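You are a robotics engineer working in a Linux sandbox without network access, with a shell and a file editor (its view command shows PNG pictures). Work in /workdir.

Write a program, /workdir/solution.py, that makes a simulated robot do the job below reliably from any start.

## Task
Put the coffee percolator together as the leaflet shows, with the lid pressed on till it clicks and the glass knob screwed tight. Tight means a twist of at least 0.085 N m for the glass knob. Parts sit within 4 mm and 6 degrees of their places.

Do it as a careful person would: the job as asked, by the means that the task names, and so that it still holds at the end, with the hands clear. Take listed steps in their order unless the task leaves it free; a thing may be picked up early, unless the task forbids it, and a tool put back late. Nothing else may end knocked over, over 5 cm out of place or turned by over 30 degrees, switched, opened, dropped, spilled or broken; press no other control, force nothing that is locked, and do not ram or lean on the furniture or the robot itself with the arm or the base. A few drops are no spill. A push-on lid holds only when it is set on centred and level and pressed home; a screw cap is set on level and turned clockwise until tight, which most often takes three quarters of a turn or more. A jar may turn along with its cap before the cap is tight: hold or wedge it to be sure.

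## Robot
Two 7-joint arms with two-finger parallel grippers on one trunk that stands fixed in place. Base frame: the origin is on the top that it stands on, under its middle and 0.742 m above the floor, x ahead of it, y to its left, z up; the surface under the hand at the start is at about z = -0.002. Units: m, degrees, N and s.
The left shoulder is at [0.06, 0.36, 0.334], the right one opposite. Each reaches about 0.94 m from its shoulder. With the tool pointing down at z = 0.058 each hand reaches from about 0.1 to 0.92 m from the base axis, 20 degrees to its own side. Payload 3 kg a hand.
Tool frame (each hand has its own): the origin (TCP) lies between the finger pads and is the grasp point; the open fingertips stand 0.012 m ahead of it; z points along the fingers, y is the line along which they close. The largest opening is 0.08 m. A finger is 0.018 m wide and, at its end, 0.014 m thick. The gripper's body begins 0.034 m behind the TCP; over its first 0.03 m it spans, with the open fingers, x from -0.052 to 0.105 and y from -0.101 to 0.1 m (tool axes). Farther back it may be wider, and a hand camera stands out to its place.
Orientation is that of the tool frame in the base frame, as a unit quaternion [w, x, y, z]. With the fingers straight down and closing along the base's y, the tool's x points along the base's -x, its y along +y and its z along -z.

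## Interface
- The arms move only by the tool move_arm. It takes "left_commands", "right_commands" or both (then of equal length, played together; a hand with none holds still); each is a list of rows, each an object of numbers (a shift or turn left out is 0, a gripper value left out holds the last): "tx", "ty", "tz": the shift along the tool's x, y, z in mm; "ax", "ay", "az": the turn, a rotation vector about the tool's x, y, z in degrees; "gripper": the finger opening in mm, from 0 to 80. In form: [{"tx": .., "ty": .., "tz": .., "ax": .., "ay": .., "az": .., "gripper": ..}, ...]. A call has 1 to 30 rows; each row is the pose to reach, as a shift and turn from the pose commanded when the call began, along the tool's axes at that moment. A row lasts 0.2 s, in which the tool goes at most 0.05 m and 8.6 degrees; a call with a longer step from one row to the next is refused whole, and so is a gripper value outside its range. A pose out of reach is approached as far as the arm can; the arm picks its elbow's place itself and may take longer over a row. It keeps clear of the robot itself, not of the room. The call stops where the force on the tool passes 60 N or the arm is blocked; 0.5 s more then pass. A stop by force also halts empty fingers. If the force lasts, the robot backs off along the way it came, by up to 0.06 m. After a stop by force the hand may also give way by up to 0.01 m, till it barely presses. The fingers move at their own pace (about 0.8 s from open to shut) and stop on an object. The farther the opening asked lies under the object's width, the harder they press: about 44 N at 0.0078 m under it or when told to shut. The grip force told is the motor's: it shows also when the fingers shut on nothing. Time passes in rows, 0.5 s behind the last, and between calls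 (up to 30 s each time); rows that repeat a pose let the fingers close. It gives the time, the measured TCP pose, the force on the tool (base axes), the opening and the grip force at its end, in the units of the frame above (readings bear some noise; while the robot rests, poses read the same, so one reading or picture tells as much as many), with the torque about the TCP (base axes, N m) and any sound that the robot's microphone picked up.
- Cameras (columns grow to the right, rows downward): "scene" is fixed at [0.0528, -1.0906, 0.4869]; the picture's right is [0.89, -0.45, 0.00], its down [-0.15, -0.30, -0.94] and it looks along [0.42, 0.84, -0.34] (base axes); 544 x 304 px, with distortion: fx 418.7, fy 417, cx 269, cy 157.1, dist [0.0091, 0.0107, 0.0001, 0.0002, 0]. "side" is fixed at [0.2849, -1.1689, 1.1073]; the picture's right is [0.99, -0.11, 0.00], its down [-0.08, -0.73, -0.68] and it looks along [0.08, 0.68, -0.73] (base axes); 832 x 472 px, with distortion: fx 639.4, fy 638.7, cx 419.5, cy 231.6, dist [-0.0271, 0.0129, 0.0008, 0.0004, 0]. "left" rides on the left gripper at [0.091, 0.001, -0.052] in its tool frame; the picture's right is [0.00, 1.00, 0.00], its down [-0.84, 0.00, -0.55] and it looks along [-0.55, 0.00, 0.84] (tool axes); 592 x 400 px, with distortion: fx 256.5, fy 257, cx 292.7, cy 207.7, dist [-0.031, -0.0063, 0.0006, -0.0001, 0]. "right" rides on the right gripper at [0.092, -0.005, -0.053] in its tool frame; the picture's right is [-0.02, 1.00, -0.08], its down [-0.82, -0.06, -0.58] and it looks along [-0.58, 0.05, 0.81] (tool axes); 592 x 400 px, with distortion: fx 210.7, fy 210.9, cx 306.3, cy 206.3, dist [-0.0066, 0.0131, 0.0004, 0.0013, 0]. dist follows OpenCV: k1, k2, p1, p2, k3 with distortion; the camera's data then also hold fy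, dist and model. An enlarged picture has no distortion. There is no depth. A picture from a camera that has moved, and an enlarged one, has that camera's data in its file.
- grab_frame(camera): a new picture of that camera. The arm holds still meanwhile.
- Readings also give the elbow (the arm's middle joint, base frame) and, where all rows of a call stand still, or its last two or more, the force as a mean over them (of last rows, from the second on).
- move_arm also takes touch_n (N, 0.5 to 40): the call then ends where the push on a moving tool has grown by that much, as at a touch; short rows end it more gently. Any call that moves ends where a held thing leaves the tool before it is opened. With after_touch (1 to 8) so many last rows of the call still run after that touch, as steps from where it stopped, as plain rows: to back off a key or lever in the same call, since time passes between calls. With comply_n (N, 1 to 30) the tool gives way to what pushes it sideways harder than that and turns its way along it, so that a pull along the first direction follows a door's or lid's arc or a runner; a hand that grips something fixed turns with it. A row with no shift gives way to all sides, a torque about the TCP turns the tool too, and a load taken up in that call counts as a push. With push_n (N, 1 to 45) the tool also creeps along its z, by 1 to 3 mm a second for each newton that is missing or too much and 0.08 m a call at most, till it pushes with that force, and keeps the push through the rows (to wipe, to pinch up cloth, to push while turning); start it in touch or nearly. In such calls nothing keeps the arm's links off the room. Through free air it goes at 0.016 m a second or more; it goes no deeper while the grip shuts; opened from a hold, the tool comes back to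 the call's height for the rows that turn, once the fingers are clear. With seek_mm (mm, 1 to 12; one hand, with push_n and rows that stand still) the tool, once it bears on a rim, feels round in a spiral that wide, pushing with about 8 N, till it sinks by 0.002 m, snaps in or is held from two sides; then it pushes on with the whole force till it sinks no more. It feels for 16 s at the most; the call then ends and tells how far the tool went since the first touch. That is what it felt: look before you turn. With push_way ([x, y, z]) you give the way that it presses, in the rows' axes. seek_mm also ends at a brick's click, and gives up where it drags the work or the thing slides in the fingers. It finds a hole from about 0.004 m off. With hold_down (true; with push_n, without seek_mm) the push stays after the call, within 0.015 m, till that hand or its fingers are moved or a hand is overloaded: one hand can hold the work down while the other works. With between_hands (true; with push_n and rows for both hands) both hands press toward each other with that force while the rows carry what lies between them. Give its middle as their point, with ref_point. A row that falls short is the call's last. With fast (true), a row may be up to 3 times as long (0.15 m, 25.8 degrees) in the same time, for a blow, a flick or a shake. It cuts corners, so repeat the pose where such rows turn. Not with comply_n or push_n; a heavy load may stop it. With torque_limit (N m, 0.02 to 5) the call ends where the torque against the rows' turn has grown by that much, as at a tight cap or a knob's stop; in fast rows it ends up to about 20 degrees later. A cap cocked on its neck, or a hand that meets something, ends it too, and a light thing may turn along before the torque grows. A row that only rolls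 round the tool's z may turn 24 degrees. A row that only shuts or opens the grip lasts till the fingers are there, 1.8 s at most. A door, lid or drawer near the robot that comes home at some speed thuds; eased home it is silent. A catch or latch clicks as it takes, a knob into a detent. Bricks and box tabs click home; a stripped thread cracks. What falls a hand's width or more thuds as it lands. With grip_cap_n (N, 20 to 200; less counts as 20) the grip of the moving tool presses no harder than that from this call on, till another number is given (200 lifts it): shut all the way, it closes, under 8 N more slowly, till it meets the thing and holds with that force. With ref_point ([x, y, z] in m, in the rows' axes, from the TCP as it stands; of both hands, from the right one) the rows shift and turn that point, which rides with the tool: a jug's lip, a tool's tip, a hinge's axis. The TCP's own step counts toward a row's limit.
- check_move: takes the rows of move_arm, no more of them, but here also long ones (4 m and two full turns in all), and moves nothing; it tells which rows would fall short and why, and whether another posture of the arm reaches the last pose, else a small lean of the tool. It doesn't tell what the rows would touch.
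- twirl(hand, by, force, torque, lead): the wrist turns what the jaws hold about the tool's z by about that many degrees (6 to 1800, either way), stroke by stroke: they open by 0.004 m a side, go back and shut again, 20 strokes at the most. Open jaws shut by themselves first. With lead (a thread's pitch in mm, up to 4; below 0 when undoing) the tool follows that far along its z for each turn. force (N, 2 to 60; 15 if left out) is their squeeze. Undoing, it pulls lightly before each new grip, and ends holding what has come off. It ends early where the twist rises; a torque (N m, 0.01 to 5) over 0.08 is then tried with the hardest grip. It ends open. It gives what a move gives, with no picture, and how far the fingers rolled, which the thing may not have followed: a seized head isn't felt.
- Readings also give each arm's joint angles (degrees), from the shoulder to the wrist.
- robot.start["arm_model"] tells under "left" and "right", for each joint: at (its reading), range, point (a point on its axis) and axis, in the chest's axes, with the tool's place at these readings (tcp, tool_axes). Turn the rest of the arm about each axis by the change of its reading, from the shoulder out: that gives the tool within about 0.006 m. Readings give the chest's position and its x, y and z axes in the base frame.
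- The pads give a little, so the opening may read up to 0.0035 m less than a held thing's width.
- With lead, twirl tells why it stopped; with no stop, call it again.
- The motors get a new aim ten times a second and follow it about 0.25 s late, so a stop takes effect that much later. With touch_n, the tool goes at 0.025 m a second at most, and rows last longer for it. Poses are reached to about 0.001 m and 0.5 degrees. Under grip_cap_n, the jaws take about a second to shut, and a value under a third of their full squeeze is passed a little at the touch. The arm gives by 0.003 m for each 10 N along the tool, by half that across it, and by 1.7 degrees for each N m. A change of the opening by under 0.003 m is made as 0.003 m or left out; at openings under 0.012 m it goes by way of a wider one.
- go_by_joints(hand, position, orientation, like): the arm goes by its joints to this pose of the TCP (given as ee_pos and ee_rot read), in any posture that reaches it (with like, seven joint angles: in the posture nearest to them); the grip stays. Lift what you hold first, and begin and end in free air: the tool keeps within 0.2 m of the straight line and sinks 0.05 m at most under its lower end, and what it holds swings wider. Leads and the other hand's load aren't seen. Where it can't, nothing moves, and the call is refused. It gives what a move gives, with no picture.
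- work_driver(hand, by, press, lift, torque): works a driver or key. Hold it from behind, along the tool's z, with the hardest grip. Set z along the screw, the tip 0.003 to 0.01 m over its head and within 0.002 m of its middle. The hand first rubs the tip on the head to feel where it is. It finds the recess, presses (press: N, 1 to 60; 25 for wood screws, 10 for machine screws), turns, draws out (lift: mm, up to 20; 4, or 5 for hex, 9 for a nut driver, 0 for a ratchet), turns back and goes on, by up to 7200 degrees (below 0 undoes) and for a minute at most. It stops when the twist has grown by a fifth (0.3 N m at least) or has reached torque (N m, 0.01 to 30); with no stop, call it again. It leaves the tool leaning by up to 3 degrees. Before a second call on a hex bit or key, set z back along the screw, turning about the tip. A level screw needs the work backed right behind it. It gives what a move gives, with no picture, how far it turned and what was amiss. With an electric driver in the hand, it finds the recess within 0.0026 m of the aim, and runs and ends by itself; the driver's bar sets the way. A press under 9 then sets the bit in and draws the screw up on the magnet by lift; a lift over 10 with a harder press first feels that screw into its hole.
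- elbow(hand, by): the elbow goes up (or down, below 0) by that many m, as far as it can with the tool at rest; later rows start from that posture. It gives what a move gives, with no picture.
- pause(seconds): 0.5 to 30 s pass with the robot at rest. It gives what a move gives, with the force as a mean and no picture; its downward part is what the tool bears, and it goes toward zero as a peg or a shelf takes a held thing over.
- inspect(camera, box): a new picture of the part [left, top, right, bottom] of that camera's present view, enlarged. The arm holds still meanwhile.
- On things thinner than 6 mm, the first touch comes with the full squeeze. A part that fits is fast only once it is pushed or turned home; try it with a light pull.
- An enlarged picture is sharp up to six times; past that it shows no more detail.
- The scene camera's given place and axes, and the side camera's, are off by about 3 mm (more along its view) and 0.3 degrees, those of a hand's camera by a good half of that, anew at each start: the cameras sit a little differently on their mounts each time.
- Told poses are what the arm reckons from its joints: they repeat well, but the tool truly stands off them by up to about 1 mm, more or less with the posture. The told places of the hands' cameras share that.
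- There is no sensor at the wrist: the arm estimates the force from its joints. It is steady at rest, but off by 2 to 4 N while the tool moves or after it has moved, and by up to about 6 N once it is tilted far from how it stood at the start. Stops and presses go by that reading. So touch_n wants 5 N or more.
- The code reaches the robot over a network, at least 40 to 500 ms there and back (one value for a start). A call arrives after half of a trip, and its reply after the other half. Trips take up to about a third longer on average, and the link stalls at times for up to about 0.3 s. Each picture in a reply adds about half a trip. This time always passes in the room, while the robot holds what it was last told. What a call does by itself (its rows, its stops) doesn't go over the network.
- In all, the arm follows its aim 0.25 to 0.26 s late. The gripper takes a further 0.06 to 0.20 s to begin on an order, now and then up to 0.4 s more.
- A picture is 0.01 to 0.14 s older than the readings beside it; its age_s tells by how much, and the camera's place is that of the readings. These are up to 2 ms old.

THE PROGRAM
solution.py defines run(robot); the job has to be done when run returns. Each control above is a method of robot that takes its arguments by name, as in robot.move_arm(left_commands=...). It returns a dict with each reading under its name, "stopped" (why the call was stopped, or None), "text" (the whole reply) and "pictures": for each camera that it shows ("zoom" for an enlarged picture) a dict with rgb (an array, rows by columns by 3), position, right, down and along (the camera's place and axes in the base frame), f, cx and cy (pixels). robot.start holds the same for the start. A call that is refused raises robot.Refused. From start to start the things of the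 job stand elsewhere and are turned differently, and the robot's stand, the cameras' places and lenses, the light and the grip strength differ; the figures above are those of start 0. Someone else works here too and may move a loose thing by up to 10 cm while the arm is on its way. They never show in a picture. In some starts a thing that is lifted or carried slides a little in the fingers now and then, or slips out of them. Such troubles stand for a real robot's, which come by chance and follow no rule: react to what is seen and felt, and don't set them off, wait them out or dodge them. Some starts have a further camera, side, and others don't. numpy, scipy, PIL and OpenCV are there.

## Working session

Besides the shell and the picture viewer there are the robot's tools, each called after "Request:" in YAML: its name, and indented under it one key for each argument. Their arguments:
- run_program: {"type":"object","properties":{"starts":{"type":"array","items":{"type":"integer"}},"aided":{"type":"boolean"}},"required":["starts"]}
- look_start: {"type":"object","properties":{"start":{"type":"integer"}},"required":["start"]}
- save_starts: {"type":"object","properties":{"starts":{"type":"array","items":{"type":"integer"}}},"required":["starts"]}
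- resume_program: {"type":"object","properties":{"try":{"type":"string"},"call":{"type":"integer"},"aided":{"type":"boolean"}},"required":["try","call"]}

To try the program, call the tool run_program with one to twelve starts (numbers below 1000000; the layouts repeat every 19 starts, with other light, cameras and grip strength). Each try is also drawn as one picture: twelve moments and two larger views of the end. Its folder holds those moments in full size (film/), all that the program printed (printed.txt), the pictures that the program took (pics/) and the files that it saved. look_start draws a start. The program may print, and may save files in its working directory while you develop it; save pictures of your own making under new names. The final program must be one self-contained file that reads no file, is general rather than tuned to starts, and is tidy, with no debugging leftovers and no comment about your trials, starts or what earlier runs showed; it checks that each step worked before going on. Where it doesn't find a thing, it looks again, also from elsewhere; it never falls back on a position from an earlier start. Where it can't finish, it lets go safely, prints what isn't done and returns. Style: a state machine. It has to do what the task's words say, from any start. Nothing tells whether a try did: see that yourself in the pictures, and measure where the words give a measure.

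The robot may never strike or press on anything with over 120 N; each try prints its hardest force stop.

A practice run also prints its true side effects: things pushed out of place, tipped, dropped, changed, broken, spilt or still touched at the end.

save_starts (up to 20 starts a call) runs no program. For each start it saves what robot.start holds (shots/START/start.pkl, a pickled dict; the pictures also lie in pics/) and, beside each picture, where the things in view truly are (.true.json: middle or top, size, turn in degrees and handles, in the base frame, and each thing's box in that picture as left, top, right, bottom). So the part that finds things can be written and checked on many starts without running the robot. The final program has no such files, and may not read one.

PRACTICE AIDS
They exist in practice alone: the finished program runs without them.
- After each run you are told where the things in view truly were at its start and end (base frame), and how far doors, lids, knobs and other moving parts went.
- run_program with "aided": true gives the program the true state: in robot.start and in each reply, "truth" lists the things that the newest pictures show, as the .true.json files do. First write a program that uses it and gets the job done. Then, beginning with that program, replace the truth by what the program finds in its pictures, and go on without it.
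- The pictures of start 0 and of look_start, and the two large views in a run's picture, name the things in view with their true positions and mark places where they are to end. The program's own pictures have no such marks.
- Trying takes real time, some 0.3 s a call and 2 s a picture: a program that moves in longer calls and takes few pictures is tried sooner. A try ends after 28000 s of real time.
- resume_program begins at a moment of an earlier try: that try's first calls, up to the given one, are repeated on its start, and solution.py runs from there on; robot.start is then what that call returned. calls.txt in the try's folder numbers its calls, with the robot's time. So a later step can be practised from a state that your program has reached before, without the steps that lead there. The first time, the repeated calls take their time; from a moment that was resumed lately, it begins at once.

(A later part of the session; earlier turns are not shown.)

```bash
cd /workdir && cat src/50_eyes* src/60_plan*
```

```text
# ---------------------------------------------------------------- looking

TABLE_MIDDLE = np.array([0.38, 0.0, 0.0])


class Eyes:
    """Finds and measures things with the hands' cameras."""

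    def __init__(self, room, hands):
        self.room, self.hands = room, hands
        self.surveys = 0

    def look_from(self, cameras, target):
        """Brings a camera to one of some places; gives its hand."""
        near, far = self.hands if target[1] > 0 else self.hands[::-1]
        try:
            near.look_from(cameras, target)
            return near
        except Trouble:
            far.look_from(cameras, target)
            return far

    def survey(self):
        """Pictures of the whole table, from other places each time."""
        dx, dy, _ = min(self.surveys, 1) * 0.06 * turn('z', 140 * self.surveys)[:, 0]
        self.surveys += 1
        views = []
        for hand, way in zip(self.hands, (1, -1)):
            for x, y in ((0.40 + dx, (0.45 + dy) * way), (0.43 + dx, (0.12 + dy) * way)):
                hand.look_from([(x, y, 0.6)], (x, y, 0), [0])
                if not hand.calibrated:
                    hand.calibrate()
                views += [hand.look_at(grid([x0, x0 + 0.39], [y0, y0 + 0.56], [0]), 0)
                          for x0 in (-0.04, 0.30) for y0 in (y - 0.5, y - 0.06)]
        self.room.map_table(views)
        return views

    def gauge(self):
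        """Views of the pot from two heights tell the size of the parts and the height of the table."""
        pot, axis = self.room.pot, self.room.pot.T[:3, 3]
        frame = pot.place(circle(72, 130)[:, :3])
        hand = self.look_from([axis + 0.58 * UP], axis)
        views = [hand.look_at(frame)]
        hand.look_from([axis + 0.36 * UP], axis)
        views.append(hand.look_at(frame))
        _, pot = best(match(views[1], Body(pot.shape, pot.T, size), 0.012) for size in np.arange(0.86, 1.1, 0.01))
        _, pot = best(match(views[1], pot.turned(yaw), 0.002) for yaw in range(0, 360, 3))
        for _ in range(3):
            (_, far), (agreeing, near) = (fit([view], match(view, pot, 0.003, 0.5 * MM)[1], (5, 5, 30, 0, 0, 3, 0))
                                          for view in views)
            rims = [body.place(0.14 * UP) - view.eye for body, view in zip((far, near), views)]
            scale = (views[1].eye[2] - views[0].eye[2]) / (rims[0][2] - rims[1][2])
            origin = views[1].eye + scale * (near.T[:3, 3] - views[1].eye)
            pot = Body(pot.shape, pose(near.T[:3, :3], origin), pot.size * scale)
        if agreeing < 0.55 or abs(pot.T[2, 3]) > 0.03:
            raise Trouble('the pot does not look as it should')
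        self.room.size, self.room.table = pot.size, pot.T[2, 3]
        self.room.put('pot', pot)

    def see_pot(self, hand, yaws=(0,)):
        """Finds the pot anew, near where it was."""
        pot = self.room.pot
        view = hand.look_at(pot.place(circle(72, 135)[:, :3]))
        held = [hand.held.carried(view.tool)] if hand.held else []
        shapes = {pot.shape, CLOSED_POT if 'spreader' in self.room.seated else pot.shape}
        _, pot = best(match(view, Body(shape, pot.T, pot.size), 0.015, 0.6 * MM, held, by_colour=False) for shape in shapes)
        _, pot = best(match(view, pot.turned(yaw), 1 * MM, 0.6 * MM, held, by_colour=False) for yaw in yaws)
        agreeing, pot = fit([view], pot, (2, 2, 0.4, 0, 0, 2, 0), others=held)
        if agreeing < 0.4:
            raise Trouble('the pot is not where it was')
        self.room.put('pot', pot)

    def revisit_pot(self):
        axis = self.room.pot.T[:3, 3]
        self.see_pot(self.look_from([axis + 0.42 * UP], axis), range(0, 360, 3))

    def see_held(self, hand):
        """Measures how the part sits in the fingers, in which it may have slid."""
        view = hand.picture_of(hand.held.carried(hand.T), 14)
        held = hand.held.carried(view.tool)
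        play = (0.5, 0.3, 1, 0.5, 1, 0, held.shape.slack)
        agreeing, seen = fit([view], held, play, about=view.tool)
        if agreeing < 0.75:
            slid = [held.carried(view.tool @ pose(turn('y', tilt), (x * MM, 0, z * MM)) @ inverse(view.tool))
                    for x, z, tilt in grid((0, -3, 3), np.arange(-4.5, 14, 1.5), range(-12, 13, 3))]
            slid = best_few(((match(view, body, 0.5 * MM, by_colour=False)[0], body) for body in slid), 6)
            agreeing, seen = best([(agreeing + 0.05, seen)] + [fit([view], body, play, about=view.tool) for body in slid])
        if agreeing < 0.5:
            raise Trouble('it does not sit well in the fingers')
        hand.held = seen.carried(inverse(view.tool))

    def see_seat(self, hand, name):
        """The seat of the held part, measured on the thing that guides it there."""
        self.see_pot(hand)
        room, guide = self.room, PARTS[name].guide
        others = room.others(guide) + [hand.held.carried(hand.T)]
        if name == 'handle':
            view = hand.look_at(room.pot.place(room.pot.shape.solids[2].corners), 20)
            _, pot = best(match(view, room.pot.turned(yaw), 0.7 * MM, 0.3 * MM, others, by_colour=False)
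                          for yaw in range(-10, 11))
            agreeing, pot = fit([view], pot, (0.5, 0.5, 0.3, 0, 0, 2, 0), others=others, reach=1)
            if agreeing < 0.5:
                raise Trouble('the socket is not where it was')
            room.put('pot', pot)
        if guide == 'pot':
            return room.seat(name)
        body = room.things[guide]
        top = UP * body.shape.corners[:, 2].max()
        view = hand.look_at(body.corners()[body.shape.corners[:, 2] > top[2] - 0.03])
        _, seen = match(view, body, 3 * MM, 0.25 * MM, others, by_colour=False)
        agreeing, seen = fit([view], seen, (2, 2, 0.3, 0.5, 0.5, 0, 0), body, others, pose(p=body.place(top)))
        return room.seat(name).moved(level(seen.place(top) - body.place(top)) * (agreeing > 0.45))

    def see_seated(self, hand, name):
        """True if the part is seen to sit in its seat: from above, or from the side where the pot does not hide it."""
        room = self.room
        places = {'knob': circle(170, 310, 6)[:, :3], 'handle': grid([0.1, 0.2], [-0.15, 0.15], [0.33])}
        hand.look_from(room.pot.place(places.get(name, circle(60, 400, 4)[:, :3])),
                       room.pot.place((0.04 * (name == 'handle'), 0, 0.12)))
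        self.see_pot(hand)
        seat, others = room.seat(name), room.others(name, *['pot'] * (name == 'lid'))
        view = hand.picture_of(seat)
        _, body = match(view, seat, 5 * MM, 0.4 * MM, others, by_colour=False)
        aside, proud = (0.1, -2) if name == 'knob' else (1, 0)
        agreeing, body = fit([view], body, (aside, aside, 2, 1, 1, 1, seat.shape.slack), seat, others)
        return agreeing > 0.68 and room.sits(name, body, proud)

    def from_two_sides(self, spot, height, picture):
        """Two pictures of a spot from above, chosen so that the pot stands in the way of neither."""
        across = np.cross(UP, unit(level(spot - self.room.pot.T[:3, 3]) + (MM, 0, 0)))
        over = level(spot) + height * UP
        return [picture(self.look_from([over + way * across + share * level(TABLE_MIDDLE - spot)
                                        for share in (0, 0.25)], spot)) for way in (-0.08, 0.08)]

    def locate(self, name, spot):
        """The part near a spot, however it stands, lies or leans there, or None."""
        room = self.room
        views = self.from_two_sides(level(spot), 0.48, lambda hand: hand.look_at(level(spot) + circle(180, 30, 16)[:, :3]))
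        searches = [(room.standing(name) + room.lying(name), False), (room.perched(name, (5, 20, 40)), True)]
        if norm(level(spot - room.pot.T[:3, 3])) < 0.2:
            searches.insert(1, (room.perched(name, np.arange(PARTS[name].seat, PARTS[name].entry + 20, 14)), True))
        for stances, loose in searches:
            score, body = room.search(name, views, stances, loose)
            if score < 0.25:
                continue
            close = self.from_two_sides(body.middle(), 0.38, lambda hand: hand.picture_of(body, 16))
            if not loose:
                _, body = best([room.search(name, close, stances), room.confirm(name, close, body, loose)])
            lean = 5 if loose else 0
            agreeing, body = fit(close, body, (3, 3, 3, lean, lean, 5, body.shape.slack), others=room.others(name), reach=3)
            if agreeing > (0.7 if loose else 0.6):
                return body
        return None


# ---------------------------------------------------------------- grasps and postures

HOVER, LIFT = 0.06, 0.07
PITCHES = (0, -15, 15, -22, 22, -30, 30, -45, 45, -60, 60, -75, 75)

# A grasp is the tool's pose in the thing's frame, with the width between the fingers.
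Grasp = namedtuple('Grasp', 'cost T width')
# A pick begins at a posture over the thing, and ends with a shift of it.
Pick = namedtuple('Pick', 'cost name hand joints grasp shift')


def cheapest(plans):
    return min((plan for plan in plans if plan and plan[0] < np.inf), key=lambda plan: plan[0], default=None)


def effort(a, b):
    return norm(a - b) / 100


def wide_opening(width):
    return min(width + 0.015, 0.08)


class Planner:
    """Chooses the hand, the grasp and the postures for bringing a part to its seat."""

    def __init__(self, room, hands):
        self.room, self.hands = room, hands

    def grasps(self, name):
        """Grasps from above and at a slant; all but the handle's can be spun about the thing's axis."""
        room, size = self.room, self.room.size * MM
        if name == 'pot' and 'lid' in room.seated:
            top = room.seated[-1]
            return [grasp._replace(T=inverse(room.pot.T) @ room.seat(top).T @ grasp.T) for grasp in self.grasps(top)[:1]]
        if name == 'pot':
            return [Grasp(0, pose(DOWN, (0, 48.5 * size, 134 * size + FINGERTIP)), 3 * size)]
        part, found = PARTS[name], []
        holds = [(0, 0, 0, 0, part.width)]       # cost, heading, x, further depth, width
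        if name == 'handle':
            holds = [hold for heading in (0, 180) for hold in (
                (0, heading, -22, 0, 17.6), (1.5, heading, 0, 4, 19.6), (1.5, heading + 90, -15.7, 12, 52.6),
                (3, heading, TANG_X, 3, 17.6))]
        for pitch in PITCHES:
            lean = np.radians(abs(pitch))
            height = part.tips * size + FINGERTIP * np.cos(lean) + 8 * MM * np.sin(lean)
            if room.things[name].T[2, 2] < 0.5:
                height = (part.tips + 8) * size
            found += [Grasp(cost + abs(pitch) / (8 if name in ROUND else 24),
                            pose(tool_axes(heading, pitch), (x * size, 0, height - depth * size)), width * size)
                      for cost, heading, x, depth, width in holds if x > TANG_X or tool_axes(heading, pitch)[0, 2] > 0.6]
        return sorted(found, key=lambda grasp: grasp.cost)

    def lift(self, name):
        """The shift that takes a part out of the pot, or off the table past whatever overhangs it."""
        body, seat = self.room.things[name], self.room.seat(name, PARTS[name].clear)
        if norm(level(body.T[:3, 3] - seat.T[:3, 3])) < 0.04:
            return max((seat.T - body.T)[2, 3], 0.04) * UP
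        away, corners = unit(level(body.middle() - self.room.pot.middle())), body.corners()
        for aside in (0, 0.04, 0.08):
            shift = LIFT * UP + aside * away
            gap = self.room.distance(corners + np.linspace(0 * shift, shift, 12)[:, None], (name,)).min(1)
            if gap.min() > min(gap[0], 5 * MM) - 2 * MM:
                return shift
        return LIFT * UP

    def picks(self, hand, name, grasp, shift):
        """The ways in which a hand can take a thing with a grasp."""
        body, opening = self.room.things[name], wide_opening(grasp.width)
        tips = grid([-0.008, 0.008], np.array([-1, 1]) * (opening / 2 + 0.014), [FINGERTIP])
        for spin in [0] if name == 'handle' else range(0, 360, 15 if body.T[2, 2] > 0.5 else 180):
            T = spun(body.T, spin) @ grasp.T
            rise = max(self.room.table + 1.5 * MM - apply(T, tips)[:, 2].min(), 0)
            if rise > 10 * MM:
                continue
            T = shifted(T, rise * UP)
            cost, joints = hand.best_posture([backed_off(T, HOVER), T, shifted(T, shift)], 0.005, opening=opening,
                                             touching=(name, *(self.room.seated if name == 'pot' else ())))
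            if cost < np.inf and hand.may_reach(backed_off(T, -2 * MM)):
                yield Pick(cost + grasp.cost + 0.3 * effort(hand.joints, joints), name, hand, joints,
                           grasp._replace(T=inverse(body.T) @ T), shift)

    def release_height(self, name, grasp):
        """Where the part is let go. The spring's seat lies deeper than the fingers reach, so it slides down."""
        if name != 'spring':
            return PARTS[name].seat
        return float(np.interp(angle_between(grasp.T[:3, 2], -UP), (0, 45, 60), (114, 136, 141)))

    def sidesteps(self, hand, name, grasp):
        """Shifts from over the seat, in the tool frame, after which the camera sees the pot past the held part."""
        held = self.room.seat(name, PARTS[name].clear)
        above = held.T @ grasp.T
        target = self.room.pot.place(np.array((SOCKET_X, 0, SOCKET_TOP) if name == 'handle' else (0, 0, 150)) * MM)
        found = []
        for shift in circle(40 if name == 'handle' else 100, 25, 24)[:, :3]:
            view = hand.view_from(shifted(above, shift))
            shown = view.shows(target + circle(15, 0, 8)[:, :3], [held.moved(shift)]).mean()
            found.append((shown - 0.3 * np.abs(view.project(target) / view.centre - 1).max(), shift @ above[:3, :3]))
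        return [best(entry for entry in found if way * entry[1][1] > 0)[1] for way in (-1, 1)]

    def placings(self, hand, name, grasp):
        """(cost, posture beside the seat) for each way of putting the part on with a grasp."""
        low, high = (self.room.seat(name, height).T for height in (self.release_height(name, grasp), PARTS[name].clear))
        for step in self.sidesteps(hand, name, grasp):
            for spin in range(0, 360, 20) if name in ROUND else [0]:
                above, end = spun(high, spin) @ grasp.T, spun(low, spin) @ grasp.T
                beside = above @ pose(p=step)
                cost, joints = hand.best_posture([beside, above, end], 0.002,
                                                 opening=grasp.width + 0.01, touching=('pot', *PARTS))
                if cost < np.inf:
                    below = level(beside[:3, 3]) + grid([0], [0], [0.02, 0.06, 0.1, 0.14])
                    yield cost + 20 * max(0.05 - self.room.distance(below, (name,)).min(), 0), joints

    def free_spots(self, name, near):
        """A few places on the bare table with room around them."""
        spots = grid(np.arange(0.25, 0.56, 0.05), np.arange(-0.4, 0.41, 0.05), [self.room.table + 0.03])
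        room = np.minimum(self.room.distance(spots, (name,)), MOUNTS.distance(spots) - 0.05)
        return best_few(((min(gap, 0.12) + 0.05 * self.room.bare_share(spot, 0.06) - 0.1 * norm(spot - near)
                          - 0.1 * norm(spot - TABLE_MIDDLE), level(spot)) for spot, gap in zip(spots, room)), 3)

    def set_downs(self, hand, name, grasp, near):
        """(cost, posture over the place, body there) for each way of standing the part on the table."""
        for spot in self.free_spots(name, near):
            for yaw in range(0, 360, 30):
                body = self.room.resting(name, yaw).moved(spot)
                end = body.T @ grasp.T
                cost, joints = hand.best_posture([shifted(end, LIFT * UP), end, backed_off(end, HOVER)], 0.006,
                                                 opening=grasp.width + 0.012, touching=(name,))
                if cost < np.inf:
                    yield cost, joints, body

    def set_down(self, hand, name, grasp):
        """The best way of standing the held part on the table so that it can be taken again, or None."""
        ways = self.set_downs(hand, name, grasp, hand.T[:3, 3])
        ways = best_few(((-way[0] - effort(hand.joints, way[1]), way) for way in ways), 12)
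        for way in ways:
            with self.room.supposing(name, way[2]):
                if self.direct(name):
                    return way
        return cheapest(ways)

    def direct(self, name):
        """The best pick with which the part can go straight to its seat, or None."""
        chosen, shift = None, self.lift(name)
        for grasp in self.grasps(name):
            if chosen and chosen.cost < grasp.cost + 2.5:
                break
            for hand in self.hands:
                picks = list(self.picks(hand, name, grasp, shift))
                placings = list(self.placings(hand, name, picks[0].grasp)) if picks else []
                chosen = cheapest([chosen] + [pick._replace(cost=pick.cost + cost + effort(pick.joints, joints))
                                              for pick in picks for cost, joints in placings])
        return chosen

    def by_the_table(self, name):
        """The best pick with which the part can be stood on a free spot, or None."""
        shift, near = self.lift(name), self.room.things[name].middle()
        picks = [pick for grasp in self.grasps(name) for hand in self.hands for pick in self.picks(hand, name, grasp, shift)]
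        return next((pick for pick in sorted(picks, key=lambda pick: pick.cost)[:20]
                     if any(self.set_downs(pick.hand, name, pick.grasp, near))), None)

    def making_room(self, name):
        """A pick of the loose part, or of the pot, that is in this part's way, or None."""
        room, middle = self.room, self.room.things[name].middle()
        for other in PARTS:
            if other in room.things and other not in (name, *room.seated) and room.things[other].distance([middle])[0] < 0.1:
                with room.supposing(other, None):
                    freed = self.direct(name) or self.by_the_table(name)
                pick = freed and self.by_the_table(other)
                if pick:
                    return pick
        for far, angle in grid((0.025, 0.045, 0.08), (0, -45, 45)):
            shift = far * turn('z', angle) @ unit(level(room.pot.middle() - middle))
            corners = room.pot.moved(shift).corners()
            if min(room.distance(corners, ('pot', *room.seated)).min(), MOUNTS.distance(corners).min()) > 0.005:
                with room.supposing('pot', room.pot.moved(shift)):
                    freed = self.direct(name) or self.by_the_table(name)
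                if freed:
                    return cheapest(pick for hand in self.hands for pick in self.picks(hand, 'pot', self.grasps('pot')[0], shift))
        return None
```

```bash
cd /workdir && cat src/20_shapes* src/35_room*
```

```text
# ---------------------------------------------------------------- shapes
# Measures are given in mm. The parts share one size factor, which is measured on the pot.

MM = 0.001
FINGERTIP = 12 * MM                    # how far the fingers reach beyond the tool's point


def circle(radius, z, count=None):
    """Points and tangents of a round edge about the z axis."""
    a = np.linspace(0, 2 * np.pi, count or int(16 + radius), endpoint=False)
    return np.column_stack([radius * MM * np.cos(a), radius * MM * np.sin(a), np.full(len(a), z * MM),
                            -np.sin(a), np.cos(a), 0 * a])


def line(a, b, count=6):
    """Points and tangents of a straight edge."""
    share = (np.arange(count)[:, None] + 0.5) / count
    step = np.subtract(b, a)
    return np.hstack([(a + share * step) * MM, np.tile(unit(step), (count, 1))])


def slab(start, step, low, high):
    """The stretch of each ray start + t * step that lies between two bounds."""
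    step = np.where(np.abs(step) < 1e-9, 1e-9, step)
    a, b = (low - start) / step, (high - start) / step
    return np.minimum(a, b), np.maximum(a, b)


def outside(beyond):
    """The distance from a solid, given how far a point lies beyond each of its square faces."""
    return np.linalg.norm(np.maximum(beyond, 0), axis=1) + np.minimum(beyond.max(1), 0)


class Cone:
    """A cut cone or cylinder with a bore, upright between two heights or between two points."""

    def __init__(self, a, b, r0, r1=None, bore=0.0, outlined=True):
        a, b = (np.array(end if np.ndim(end) else (0, 0, end), float) for end in (a, b))
        self.T = pose(swing(UP, b - a), a * MM)
        self.length, self.r0, self.r1 = norm(b - a) * MM, r0 * MM, (r0 if r1 is None else r1) * MM
        self.slope = (self.r1 - self.r0) / self.length
        self.bore, self.outlined = bore * MM, outlined
        self.corners = apply(self.T, np.vstack([circle(r0, 0, 16), circle(self.r1 / MM, self.length / MM, 16)])[:, :3])

    def hides(self, points, eye, skin=0.3 * MM):
        start = apply(inverse(self.T), points)
        step = apply(inverse(self.T), eye) - start
        enter, leave = slab(start[:, 2], step[:, 2], skin, self.length - skin)
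        enter, leave = np.maximum(enter, 0), np.minimum(leave, 1)
        r, dr = self.r0 - skin * np.hypot(1, self.slope) + self.slope * start[:, 2], self.slope * step[:, 2]
        a = (step[:, :2] ** 2).sum(1) - dr ** 2 + 1e-15
        b = (start[:, :2] * step[:, :2]).sum(1) - r * dr
        c = (start[:, :2] ** 2).sum(1) - r ** 2
        root = np.sqrt(np.maximum(b * b - a * c, 0))
        t = np.clip([enter, leave, (-b - root) / a, (-b + root) / a], enter, leave)
        radius = np.hypot(start[:, 0] + t * step[:, 0], start[:, 1] + t * step[:, 1])
        return (enter < leave) & ((radius < r + t * dr + 1e-6) & (radius > self.bore + skin * (self.bore > 0))).any(0)

    def distance(self, points):
        x, y, z = apply(inverse(self.T), points).T
        radius = np.hypot(x, y)
        wall = (radius - self.r0 - self.slope * z) / np.hypot(1, self.slope)
        beyond = np.array([np.maximum(radius - max(self.r0, self.r1), self.bore - radius),
                           np.maximum(-z, z - self.length)])
        return np.maximum(wall, outside(beyond.T))

    def outline(self, eye):
        x, y, z = apply(inverse(self.T), eye)
        cosine = (self.r0 + self.slope * z) / max(np.hypot(x, y), 1e-9)
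        if not self.outlined or abs(cosine) > 0.9:
            return []
        edges = []
        for a in np.arctan2(y, x) + np.arccos(cosine) * np.array([-1, 1]):
            out = np.array([np.cos(a), np.sin(a), 0])
            ends = apply(self.T, [out * self.r0, out * self.r1 + UP * self.length]) / MM
            edges.append(line(*ends, int(np.clip(self.length / (5 * MM), 3, 20))))
        return edges


class Box:
    """A box, with its edges rounded by a radius."""

    def __init__(self, low, high, rounding=0.0, outlined=True):
        self.low, self.high = np.minimum(low, high) * MM, np.maximum(low, high) * MM
        self.rounding, self.outlined = rounding * MM, outlined
        self.corners = grid(*zip(self.low, self.high))

    def hides(self, points, eye):
        skin = 0.3 * MM + 0.3 * self.rounding
        enter, leave = slab(points, eye - points, self.low + skin, self.high - skin)
        return np.maximum(enter.max(1), 0) < np.minimum(leave.min(1), 1)

    def distance(self, points):
        return outside(np.maximum(self.low - points, points - self.high))

    def outline(self, eye):
        if not self.outlined:
            return []
        middle, half = (self.low + self.high) / 2, (self.high - self.low) / 2 - self.rounding
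        edges = []
        for out in grid(*[(-1, 0, 1)] * 3):
            if np.abs(out).sum() != 2:
                continue
            along, at = 1 - np.abs(out), middle + out * half
            if self.rounding:
                normal = unit(np.cross(along, eye - at))
                normal *= np.sign(normal @ out)
                if (normal * out).min() < 0:
                    continue
                at = at + normal * self.rounding
            count = int(np.clip(half @ along / (2 * MM), 3, 16))
            edges.append(line((at - along * half) / MM, (at + along * half) / MM, count))
        return edges


class Shape:
    """Solids, further edges, the colour that tells the thing and the least share of it in a view.

    The first solid is the one that shows best. Ridges are soft edges that show only in the outline.
    """

    def __init__(self, solids, edges=(), colour=None, share=0.6, ridges=()):
        self.solids, self.edges, self.ridges = solids, list(edges), ridges
        self.colour, self.share = colour, share
        self.corners = np.vstack([solid.corners for solid in solids])
        self.middle = solids[0].corners.mean(0)
        self.radius = np.ptp(solids[0].corners[:, 1]) / 2
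        self.length = np.ptp(self.corners, axis=0).max()
        self.slack = 100 * 0.5 * MM / self.length      # how far its size may seem off in a picture, in percent

    def hides(self, points, eye):
        return np.any([solid.hides(points, eye) for solid in self.solids], axis=0)


class Body:
    """A shape at a pose and a size."""

    def __init__(self, shape, T, size=1.0):
        self.shape, self.T, self.size = shape, T, size

    def at(self, T):
        return Body(self.shape, T, self.size)

    def moved(self, by):
        return self.at(shifted(self.T, by))

    def carried(self, by):
        return self.at(by @ self.T)

    def turned(self, degrees):
        return self.at(pose(turn('z', degrees), self.middle()) @ shifted(self.T, -self.middle()))

    def place(self, points):
        return apply(self.T, np.asarray(points) * self.size)

    def local(self, points):
        return apply(inverse(self.T), points) / self.size

    def corners(self):
        return self.place(self.shape.corners)

    def middle(self):
        return self.place(self.shape.middle)

    def hides(self, points, eye):
        return self.shape.hides(self.local(points), self.local(eye))

    def distance(self, points):
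        points = self.local(points)
        return self.size * np.min([solid.distance(points) for solid in self.shape.solids], axis=0)

    def edges(self, eye):
        eye = self.local(eye)
        outline = [edge for solid in self.shape.solids for edge in solid.outline(eye)]
        outline += [ridge[~self.shape.hides(ridge[:, :3], 2 * ridge[:, :3] - eye)] for ridge in self.shape.ridges]
        return np.vstack(self.shape.edges + outline)


SOCKET_X, SOCKET_TOP = 57.1, 114.5
TANG_X, TANG_END, HANDLE_ARM, HANDLE_TOP = -39.0, 57.0, 87.0, 101.0

SHAPES = {
    'pot': Shape([Cone(0, 140, 50, bore=47), Cone(0, 4, 50, outlined=False),
                  Box((50, -11.9, 87.3), (63.9, 11.9, SOCKET_TOP)),
                  Cone((-49, 0, 59.8), (-69, 0, 78.8), 10.7, 10), Cone((-68.5, 0, 80), (-75.2, 0, 111), 9.7, 7.4),
                  Cone((-76, 0, 114.9), (-94, 0, 132), 7.2, 5.9)],
                 [circle(47.1, 140), circle(50.3, 140), circle(50.5, 136), circle(50, 0, 24)]
                 + [line((x, -8, SOCKET_TOP), (x, 8, SOCKET_TOP)) for x in (53.4, 60.9)]
                 + [line((54, y, SOCKET_TOP), (60, y, SOCKET_TOP), 3) for y in (-8.7, 8.7)], 'any'),
    'stem': Shape([Cone(0, 3, 28, outlined=False), Cone(3, 12, 28, 4.5), Cone(12, 143, 4),
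                   Cone(143, 146, 4, 2.6, outlined=False), Cone(62, 63.6, 7.5, outlined=False)],
                  [circle(28.1, 3.2), circle(7.5, 63.7, 16), circle(2.6, 146, 16)], 'pale', 0.45),
    'spring': Shape([Cone(0.5, 17.5, 6.8), Cone(0, 18, 4, outlined=False)], [], 'brass', 0.35, [circle(6.7, 0.7), circle(6.7, 17.3)]),
    'basket': Shape([Cone(2, 42, 42, bore=39.4), Cone(0, 3, 40, outlined=False), Cone(3, 51, 7.2, bore=4.55)],
                    [circle(42, 42), circle(39.4, 42), circle(42, 2, 30), circle(7.2, 51, 16), circle(4.55, 52, 16)],
                    'pale', 0.45),
    'spreader': Shape([Cone(0, 2.6, 42, bore=7.8, outlined=False), Cone(2.6, 15, 12, bore=7.8, outlined=False)],
                      [circle(42.1, 2.6), circle(7.8, 15.1), circle(12, 15.1)], 'pale'),
    'lid': Shape([Cone(0, 7, 46.2, bore=42, outlined=False), Cone(7, 9, 52, bore=42, outlined=False),
                  Cone(9, 19, 52, 18, bore=13.5, outlined=False), Cone(19, 32, 18, bore=13.5, outlined=False)],
                 [circle(52.15, 9), circle(18, 33), circle(13.5, 32), circle(18, 19, 20), circle(44.5, 0, 30)],
                 'any'),
    'knob': Shape([Cone(8, 22, 18.1, 17), Cone(0, 8, 13), Cone(22, 30, 17, 12.5), Cone(30, 34, 12.5, 3)],
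                  [circle(18.1, 8), circle(12.5, 0.3, 16)], 'pale',
                  ridges=[circle(17, 22), circle(12.5, 30), circle(3, 34, 8)]),
    'handle': Shape([Box((-10.6, -9.8, 0), (10.6, 9.8, HANDLE_TOP), 3.5),
                     Box((TANG_X - 3, -8.8, HANDLE_ARM), (-7, 8.8, HANDLE_TOP), 3.5),
                     Box((TANG_X - 3, -8, TANG_END), (TANG_X + 3, 8, HANDLE_ARM))], [], 'black', 0.5),
    'block': Shape([Box((-35, -30, 0), (35, 30, 34))], [], 'wood'),
    'leaflet': Shape([Box((0, -240, 0), (180, 240, 330))]),
}
CLOSED_POT = Shape(SHAPES['pot'].solids + [Cone(140, 142, 52, outlined=False), Cone(142, 152, 52, 18, outlined=False)],
                   SHAPES['pot'].edges + [circle(52.15, 142, 120)], 'any')
LEAFLET_LEAN = 29.0
MOUNTS = Body(Shape([Cone(0, 150, 62)] + [Cone((55, y, 0), (55, y, 400), 72) for y in (-360, 360)]
                    + [Box((-100, y - 95, -10), (160, y + 95, 12)) for y in (-360, 360)]), pose())
NEAR_MOUNTS = 0.085


def gripper_shape(opening):
    """The fingers and the palm, in the tool frame."""
    solids, edges = [Box((-22, -102, -60), (22, 102, -33), outlined=False)], []
    for way in (-1, 1):
        def at(x, y, z):
            return np.array([x, way * (opening / MM / 2 + y), z])
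        solids += [Box(at(-9.5, -0.3, -7), at(9.5, 15.5, 12.7), outlined=False),
                   Box(at(-10.5, 8, -16), at(10.5, 22, -6), outlined=False),
                   Box(at(-11.5, 11, -35), at(11.5, 27, -15), outlined=False)]
        edges += [line(at(8.8, 9.4, -4.5), at(8.8, 9.4, 8), 12), line(at(8.8, 14.3, -3), at(8.8, 14.3, 8)),
                  line(at(8.8, 2, -5.1), at(8.8, 8, -5.1)), line(at(-8.8, 0.5, -5.1), at(-8.8, 6, -5.2)),
                  line(at(7.2, 1.5, 11.2), at(7.2, 12.5, 11.45), 10)]
    return Shape(solids, edges)


# ---------------------------------------------------------------- the room and what is in it

# The parts in the leaflet's order. In mm: the width in the fingers, the least height of the fingertips on the
# part, and the heights of its foot in the pot: when seated, when it meets its guide and when it is clear.
Part = namedtuple('Part', 'width tips seat entry clear guide')
PARTS = {
    'stem': Part(8, 122, 4, 11, 158, 'pot'),
    'spring': Part(13.4, 2, 67.6, 150, 165, 'stem'),
    'basket': Part(14.4, 32, 85.6, 150, 165, 'stem'),
    'spreader': Part(24, 4.2, 127.6, 137.6, 165, 'basket'),
    'lid': Part(36, 20.5, 133, 140, 165, 'pot'),
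    'knob': Part(35.5, 10, 158, 166, 182, 'lid'),
    'handle': Part(18, 83, SOCKET_TOP - HANDLE_ARM, SOCKET_TOP - TANG_END, 100, 'pot'),
}
ROUND = ('stem', 'spring', 'basket', 'spreader', 'lid', 'knob')
THREAD, THREAD_TURN = 6.0, 630         # how far the knob sinks (mm) and turns (degrees) as it is screwed in

# How a part may lie after a fall: its tilt and its spin about its own axis.
FALLEN = {'stem': [(99.7, 0)], 'spring': [(90, 0)], 'knob': [(90, 0)],
          'handle': [(90, 90), (90, -90), (90, 0), (61, 180)]}

CELL = 0.005
CELLS = grid(np.arange(-0.05, 0.75, CELL), np.arange(-0.9, 0.9, CELL)).reshape(160, 360, 2)


def best(scored):
    return max(scored, key=lambda entry: entry[0], default=(0.0, None))


def best_few(scored, count):
    return [body for _, body in sorted(scored, key=lambda entry: -entry[0])[:count]]


class Room:
    """The table and the things on it, as far as they have been seen."""

    WALL = 0.78

    def __init__(self):
        self.table, self.size = -0.005, 0.965      # first guesses, until the pot is measured
        self.unseen_height = 0.3                   # all below counts as filled until the table has been seen
        self.bare = np.ones(CELLS.shape[:2], np.float32)
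        self.things = {}
        self.seated = []

    @property
    def pot(self):
        return self.things['pot']

    def shape(self, name):
        return CLOSED_POT if name == 'pot' and 'lid' in self.seated else SHAPES[name]

    def others(self, *names):
        return [body for name, body in self.things.items() if name not in names]

    def put(self, name, body):
        """Notes where a thing is; the seated parts go with the pot."""
        self.things[name] = Body(self.shape(name), body.T, self.size)
        for part in self.seated:
            self.things[part] = self.seat(part)

    @contextmanager
    def supposing(self, name, body):
        """For a while, a thing is elsewhere or, with no body, gone."""
        known, self.things = self.things, {other: self.things[other] for other in self.things if other != name}
        if body:
            self.put(name, body)
        try:
            yield
        finally:
            self.things = known

    def seat(self, name, height=None):
        """The part in its place in the pot, or at another height over that place."""
        foot = (SOCKET_X - TANG_X if name == 'handle' else 0, 0, PARTS[name].seat if height is None else height)
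        return Body(SHAPES[name], pose(self.pot.T[:3, :3], self.pot.place(np.array(foot) * MM)), self.size)

    def sits(self, name, body, proud=0.0):
        """True if the body is in the part's seat, or up to so many mm over it."""
        x, y, z = self.seat(name).local(body.T[:3, 3]) / MM
        return np.hypot(x, y) < 4 and -4 < z < 3.5 + proud and angle_between(body.T[:3, 2], UP) < 4.5

    def distance(self, points, skip=()):
        """How far points are from the wall, the table and the things; skipping a thing skips the table."""
        flat = points.reshape(-1, 3)
        gap = self.WALL - flat[:, 0]
        if not skip:
            gap = np.minimum(gap, flat[:, 2] - self.table - self.unseen_height)
        for body in self.others(*skip):
            corners = body.corners()
            near = ((flat > corners.min(0) - 0.13) & (flat < corners.max(0) + 0.13)).all(1)
            if near.any():
                gap[near] = np.minimum(gap[near], body.distance(flat[near]))
        return gap.reshape(points.shape[:-1])

    def bare_share(self, point, radius):
        """The share of bare table top around a point."""
        near = ((CELLS - point[:2]) ** 2).sum(-1) < radius ** 2
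        return float(self.bare[near].sum() * CELL ** 2 / (np.pi * radius ** 2))

    def map_table(self, views):
        """Notes where the top is bare, and finds the leaflet as a long straight gap in it."""
        points = np.column_stack([CELLS.reshape(-1, 2), np.full(self.bare.size, self.table)])
        self.bare[:] = 0
        for view in views:
            pixels = view.project(points).astype(np.float32).reshape(CELLS.shape)
            seen = cv2.remap(view.colours['table'].astype(np.float32), pixels, None, cv2.INTER_LINEAR)
            self.bare = np.maximum(self.bare, seen)
        found = []
        for yaw in np.arange(-40, 41, 2):
            x, y = (grid(*[np.arange(-54, 55) * CELL] * 2) @ turn('z', yaw)[:2, :2]).T.reshape(2, 109, 109)
            under = (x > 0) & (x < 0.04) & (np.abs(y) < 0.21)
            around = (np.abs(x) < 0.04) & (np.abs(y) < 0.25) & ~under
            score = cv2.filter2D(self.bare, -1, around / around.sum() - under / under.sum())
            found.append((score.max(), (CELLS.reshape(-1, 2)[score.argmax()], yaw)))
        score, (foot, yaw) = best(found)
        if score > 0.5:
            self.things['leaflet'] = Body(SHAPES['leaflet'], pose(turn('ZY', (yaw, LEAFLET_LEAN)), (*foot, self.table)))

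    def resting(self, name, yaw=0.0, tilt=0.0, spin=0.0):
        """A thing as it rests on the table."""
        body = Body(self.shape(name), pose(turn('ZYZ', (yaw, tilt, spin))), self.size)
        return body.moved(UP * (self.table - body.corners()[:, 2].min()))

    def standing(self, name):
        yaws = [0] if name in ROUND else range(0, 180 if name == 'block' else 360, 45 if name == 'pot' else 15)
        return [self.resting(name, yaw) for yaw in yaws]

    def lying(self, name):
        return [self.resting(name, yaw, *way) for way in FALLEN.get(name, ()) for yaw in range(0, 360, 10)]

    def perched(self, name, heights):
        """Poses of a part that leans on something, with its foot so many mm over the table."""
        leans = [(0, 0)] + [(yaw, tilt) for tilt in (13, 27, 42) for yaw in range(0, 360, 40)]
        return [Body(SHAPES[name], pose(turn('ZYZ', (yaw, tilt, -yaw)) @ self.pot.T[:3, :3],
                                        UP * (self.table + height * MM * self.size)), self.size)
                for height in heights for yaw, tilt in leans]

    def search(self, name, views, stances, loose=False, avoid=()):
        """The place where the views show a thing best, in one of some stances: (score up to 1, body).

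        Loose stances are mere guesses of its height and lean. Places to avoid have been ruled out before.
        """
        shape, covers = self.shape(name), self.others(name, *(('pot', *self.seated) if loose or name == 'pot' else ()))
        reach, grain = min(0.35 * shape.length, 0.04), np.clip(shape.radius / 6, 1 * MM, 2.5 * MM)
        middle = np.mean([body.middle() for body in stances], axis=0)
        guesses = []
        for view in views:
            pixels = view.patches(shape.colour, shape.radius / view.pixel_size(view.onto_plane(view.centre, middle)))
            places = view.onto_plane(pixels, middle)
            pixels = [pixel for pixel, place in list(zip(pixels, places))[:20]
                      if view.shows(place, covers + [MOUNTS])[0] and self.bare_share(place, 0.1) > 0.25][:5]
            if loose:
                pixels.append(view.project(level(self.pot.T[:3, 3]) + middle[2] * UP))
            for pixel in pixels:
                starts = [body.moved(view.onto_plane(pixel, body.middle()) - body.middle()) for body in stances]
                rough = best_few((match(view, body, reach, grain) for body in starts), 3 + len(starts) // 30)
                guesses += [match(view, body, reach / 3, grain) for body in rough]
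        guesses = [(score, body) for score, body in guesses if all(norm(body.middle() - at) > 0.025 for at in avoid)]
        return best(self.confirm(name, views, body, loose) for body in best_few(guesses, 8 + len(stances) // 20))

    def confirm(self, name, views, body, loose):
        """Settles a guess against all the views that show its place."""
        others = self.others(name, *(self.seated if name == 'pot' else ()))
        views = [view for view in views if view.shows(body.corners(), [MOUNTS] + others * (not loose)).mean() > 0.6]
        _, body = fit(views, body, (8, 8, 8, 8, 8, 10, 0) if loose else (8, 8, 1, 0, 0, 10, 0), others=others, reach=4)
        scores = [match(view, body, 2 * MM, 1.5 * MM, others)[0] for view in views]
        return sum(scores) / (len(scores) + 0.15), body
```

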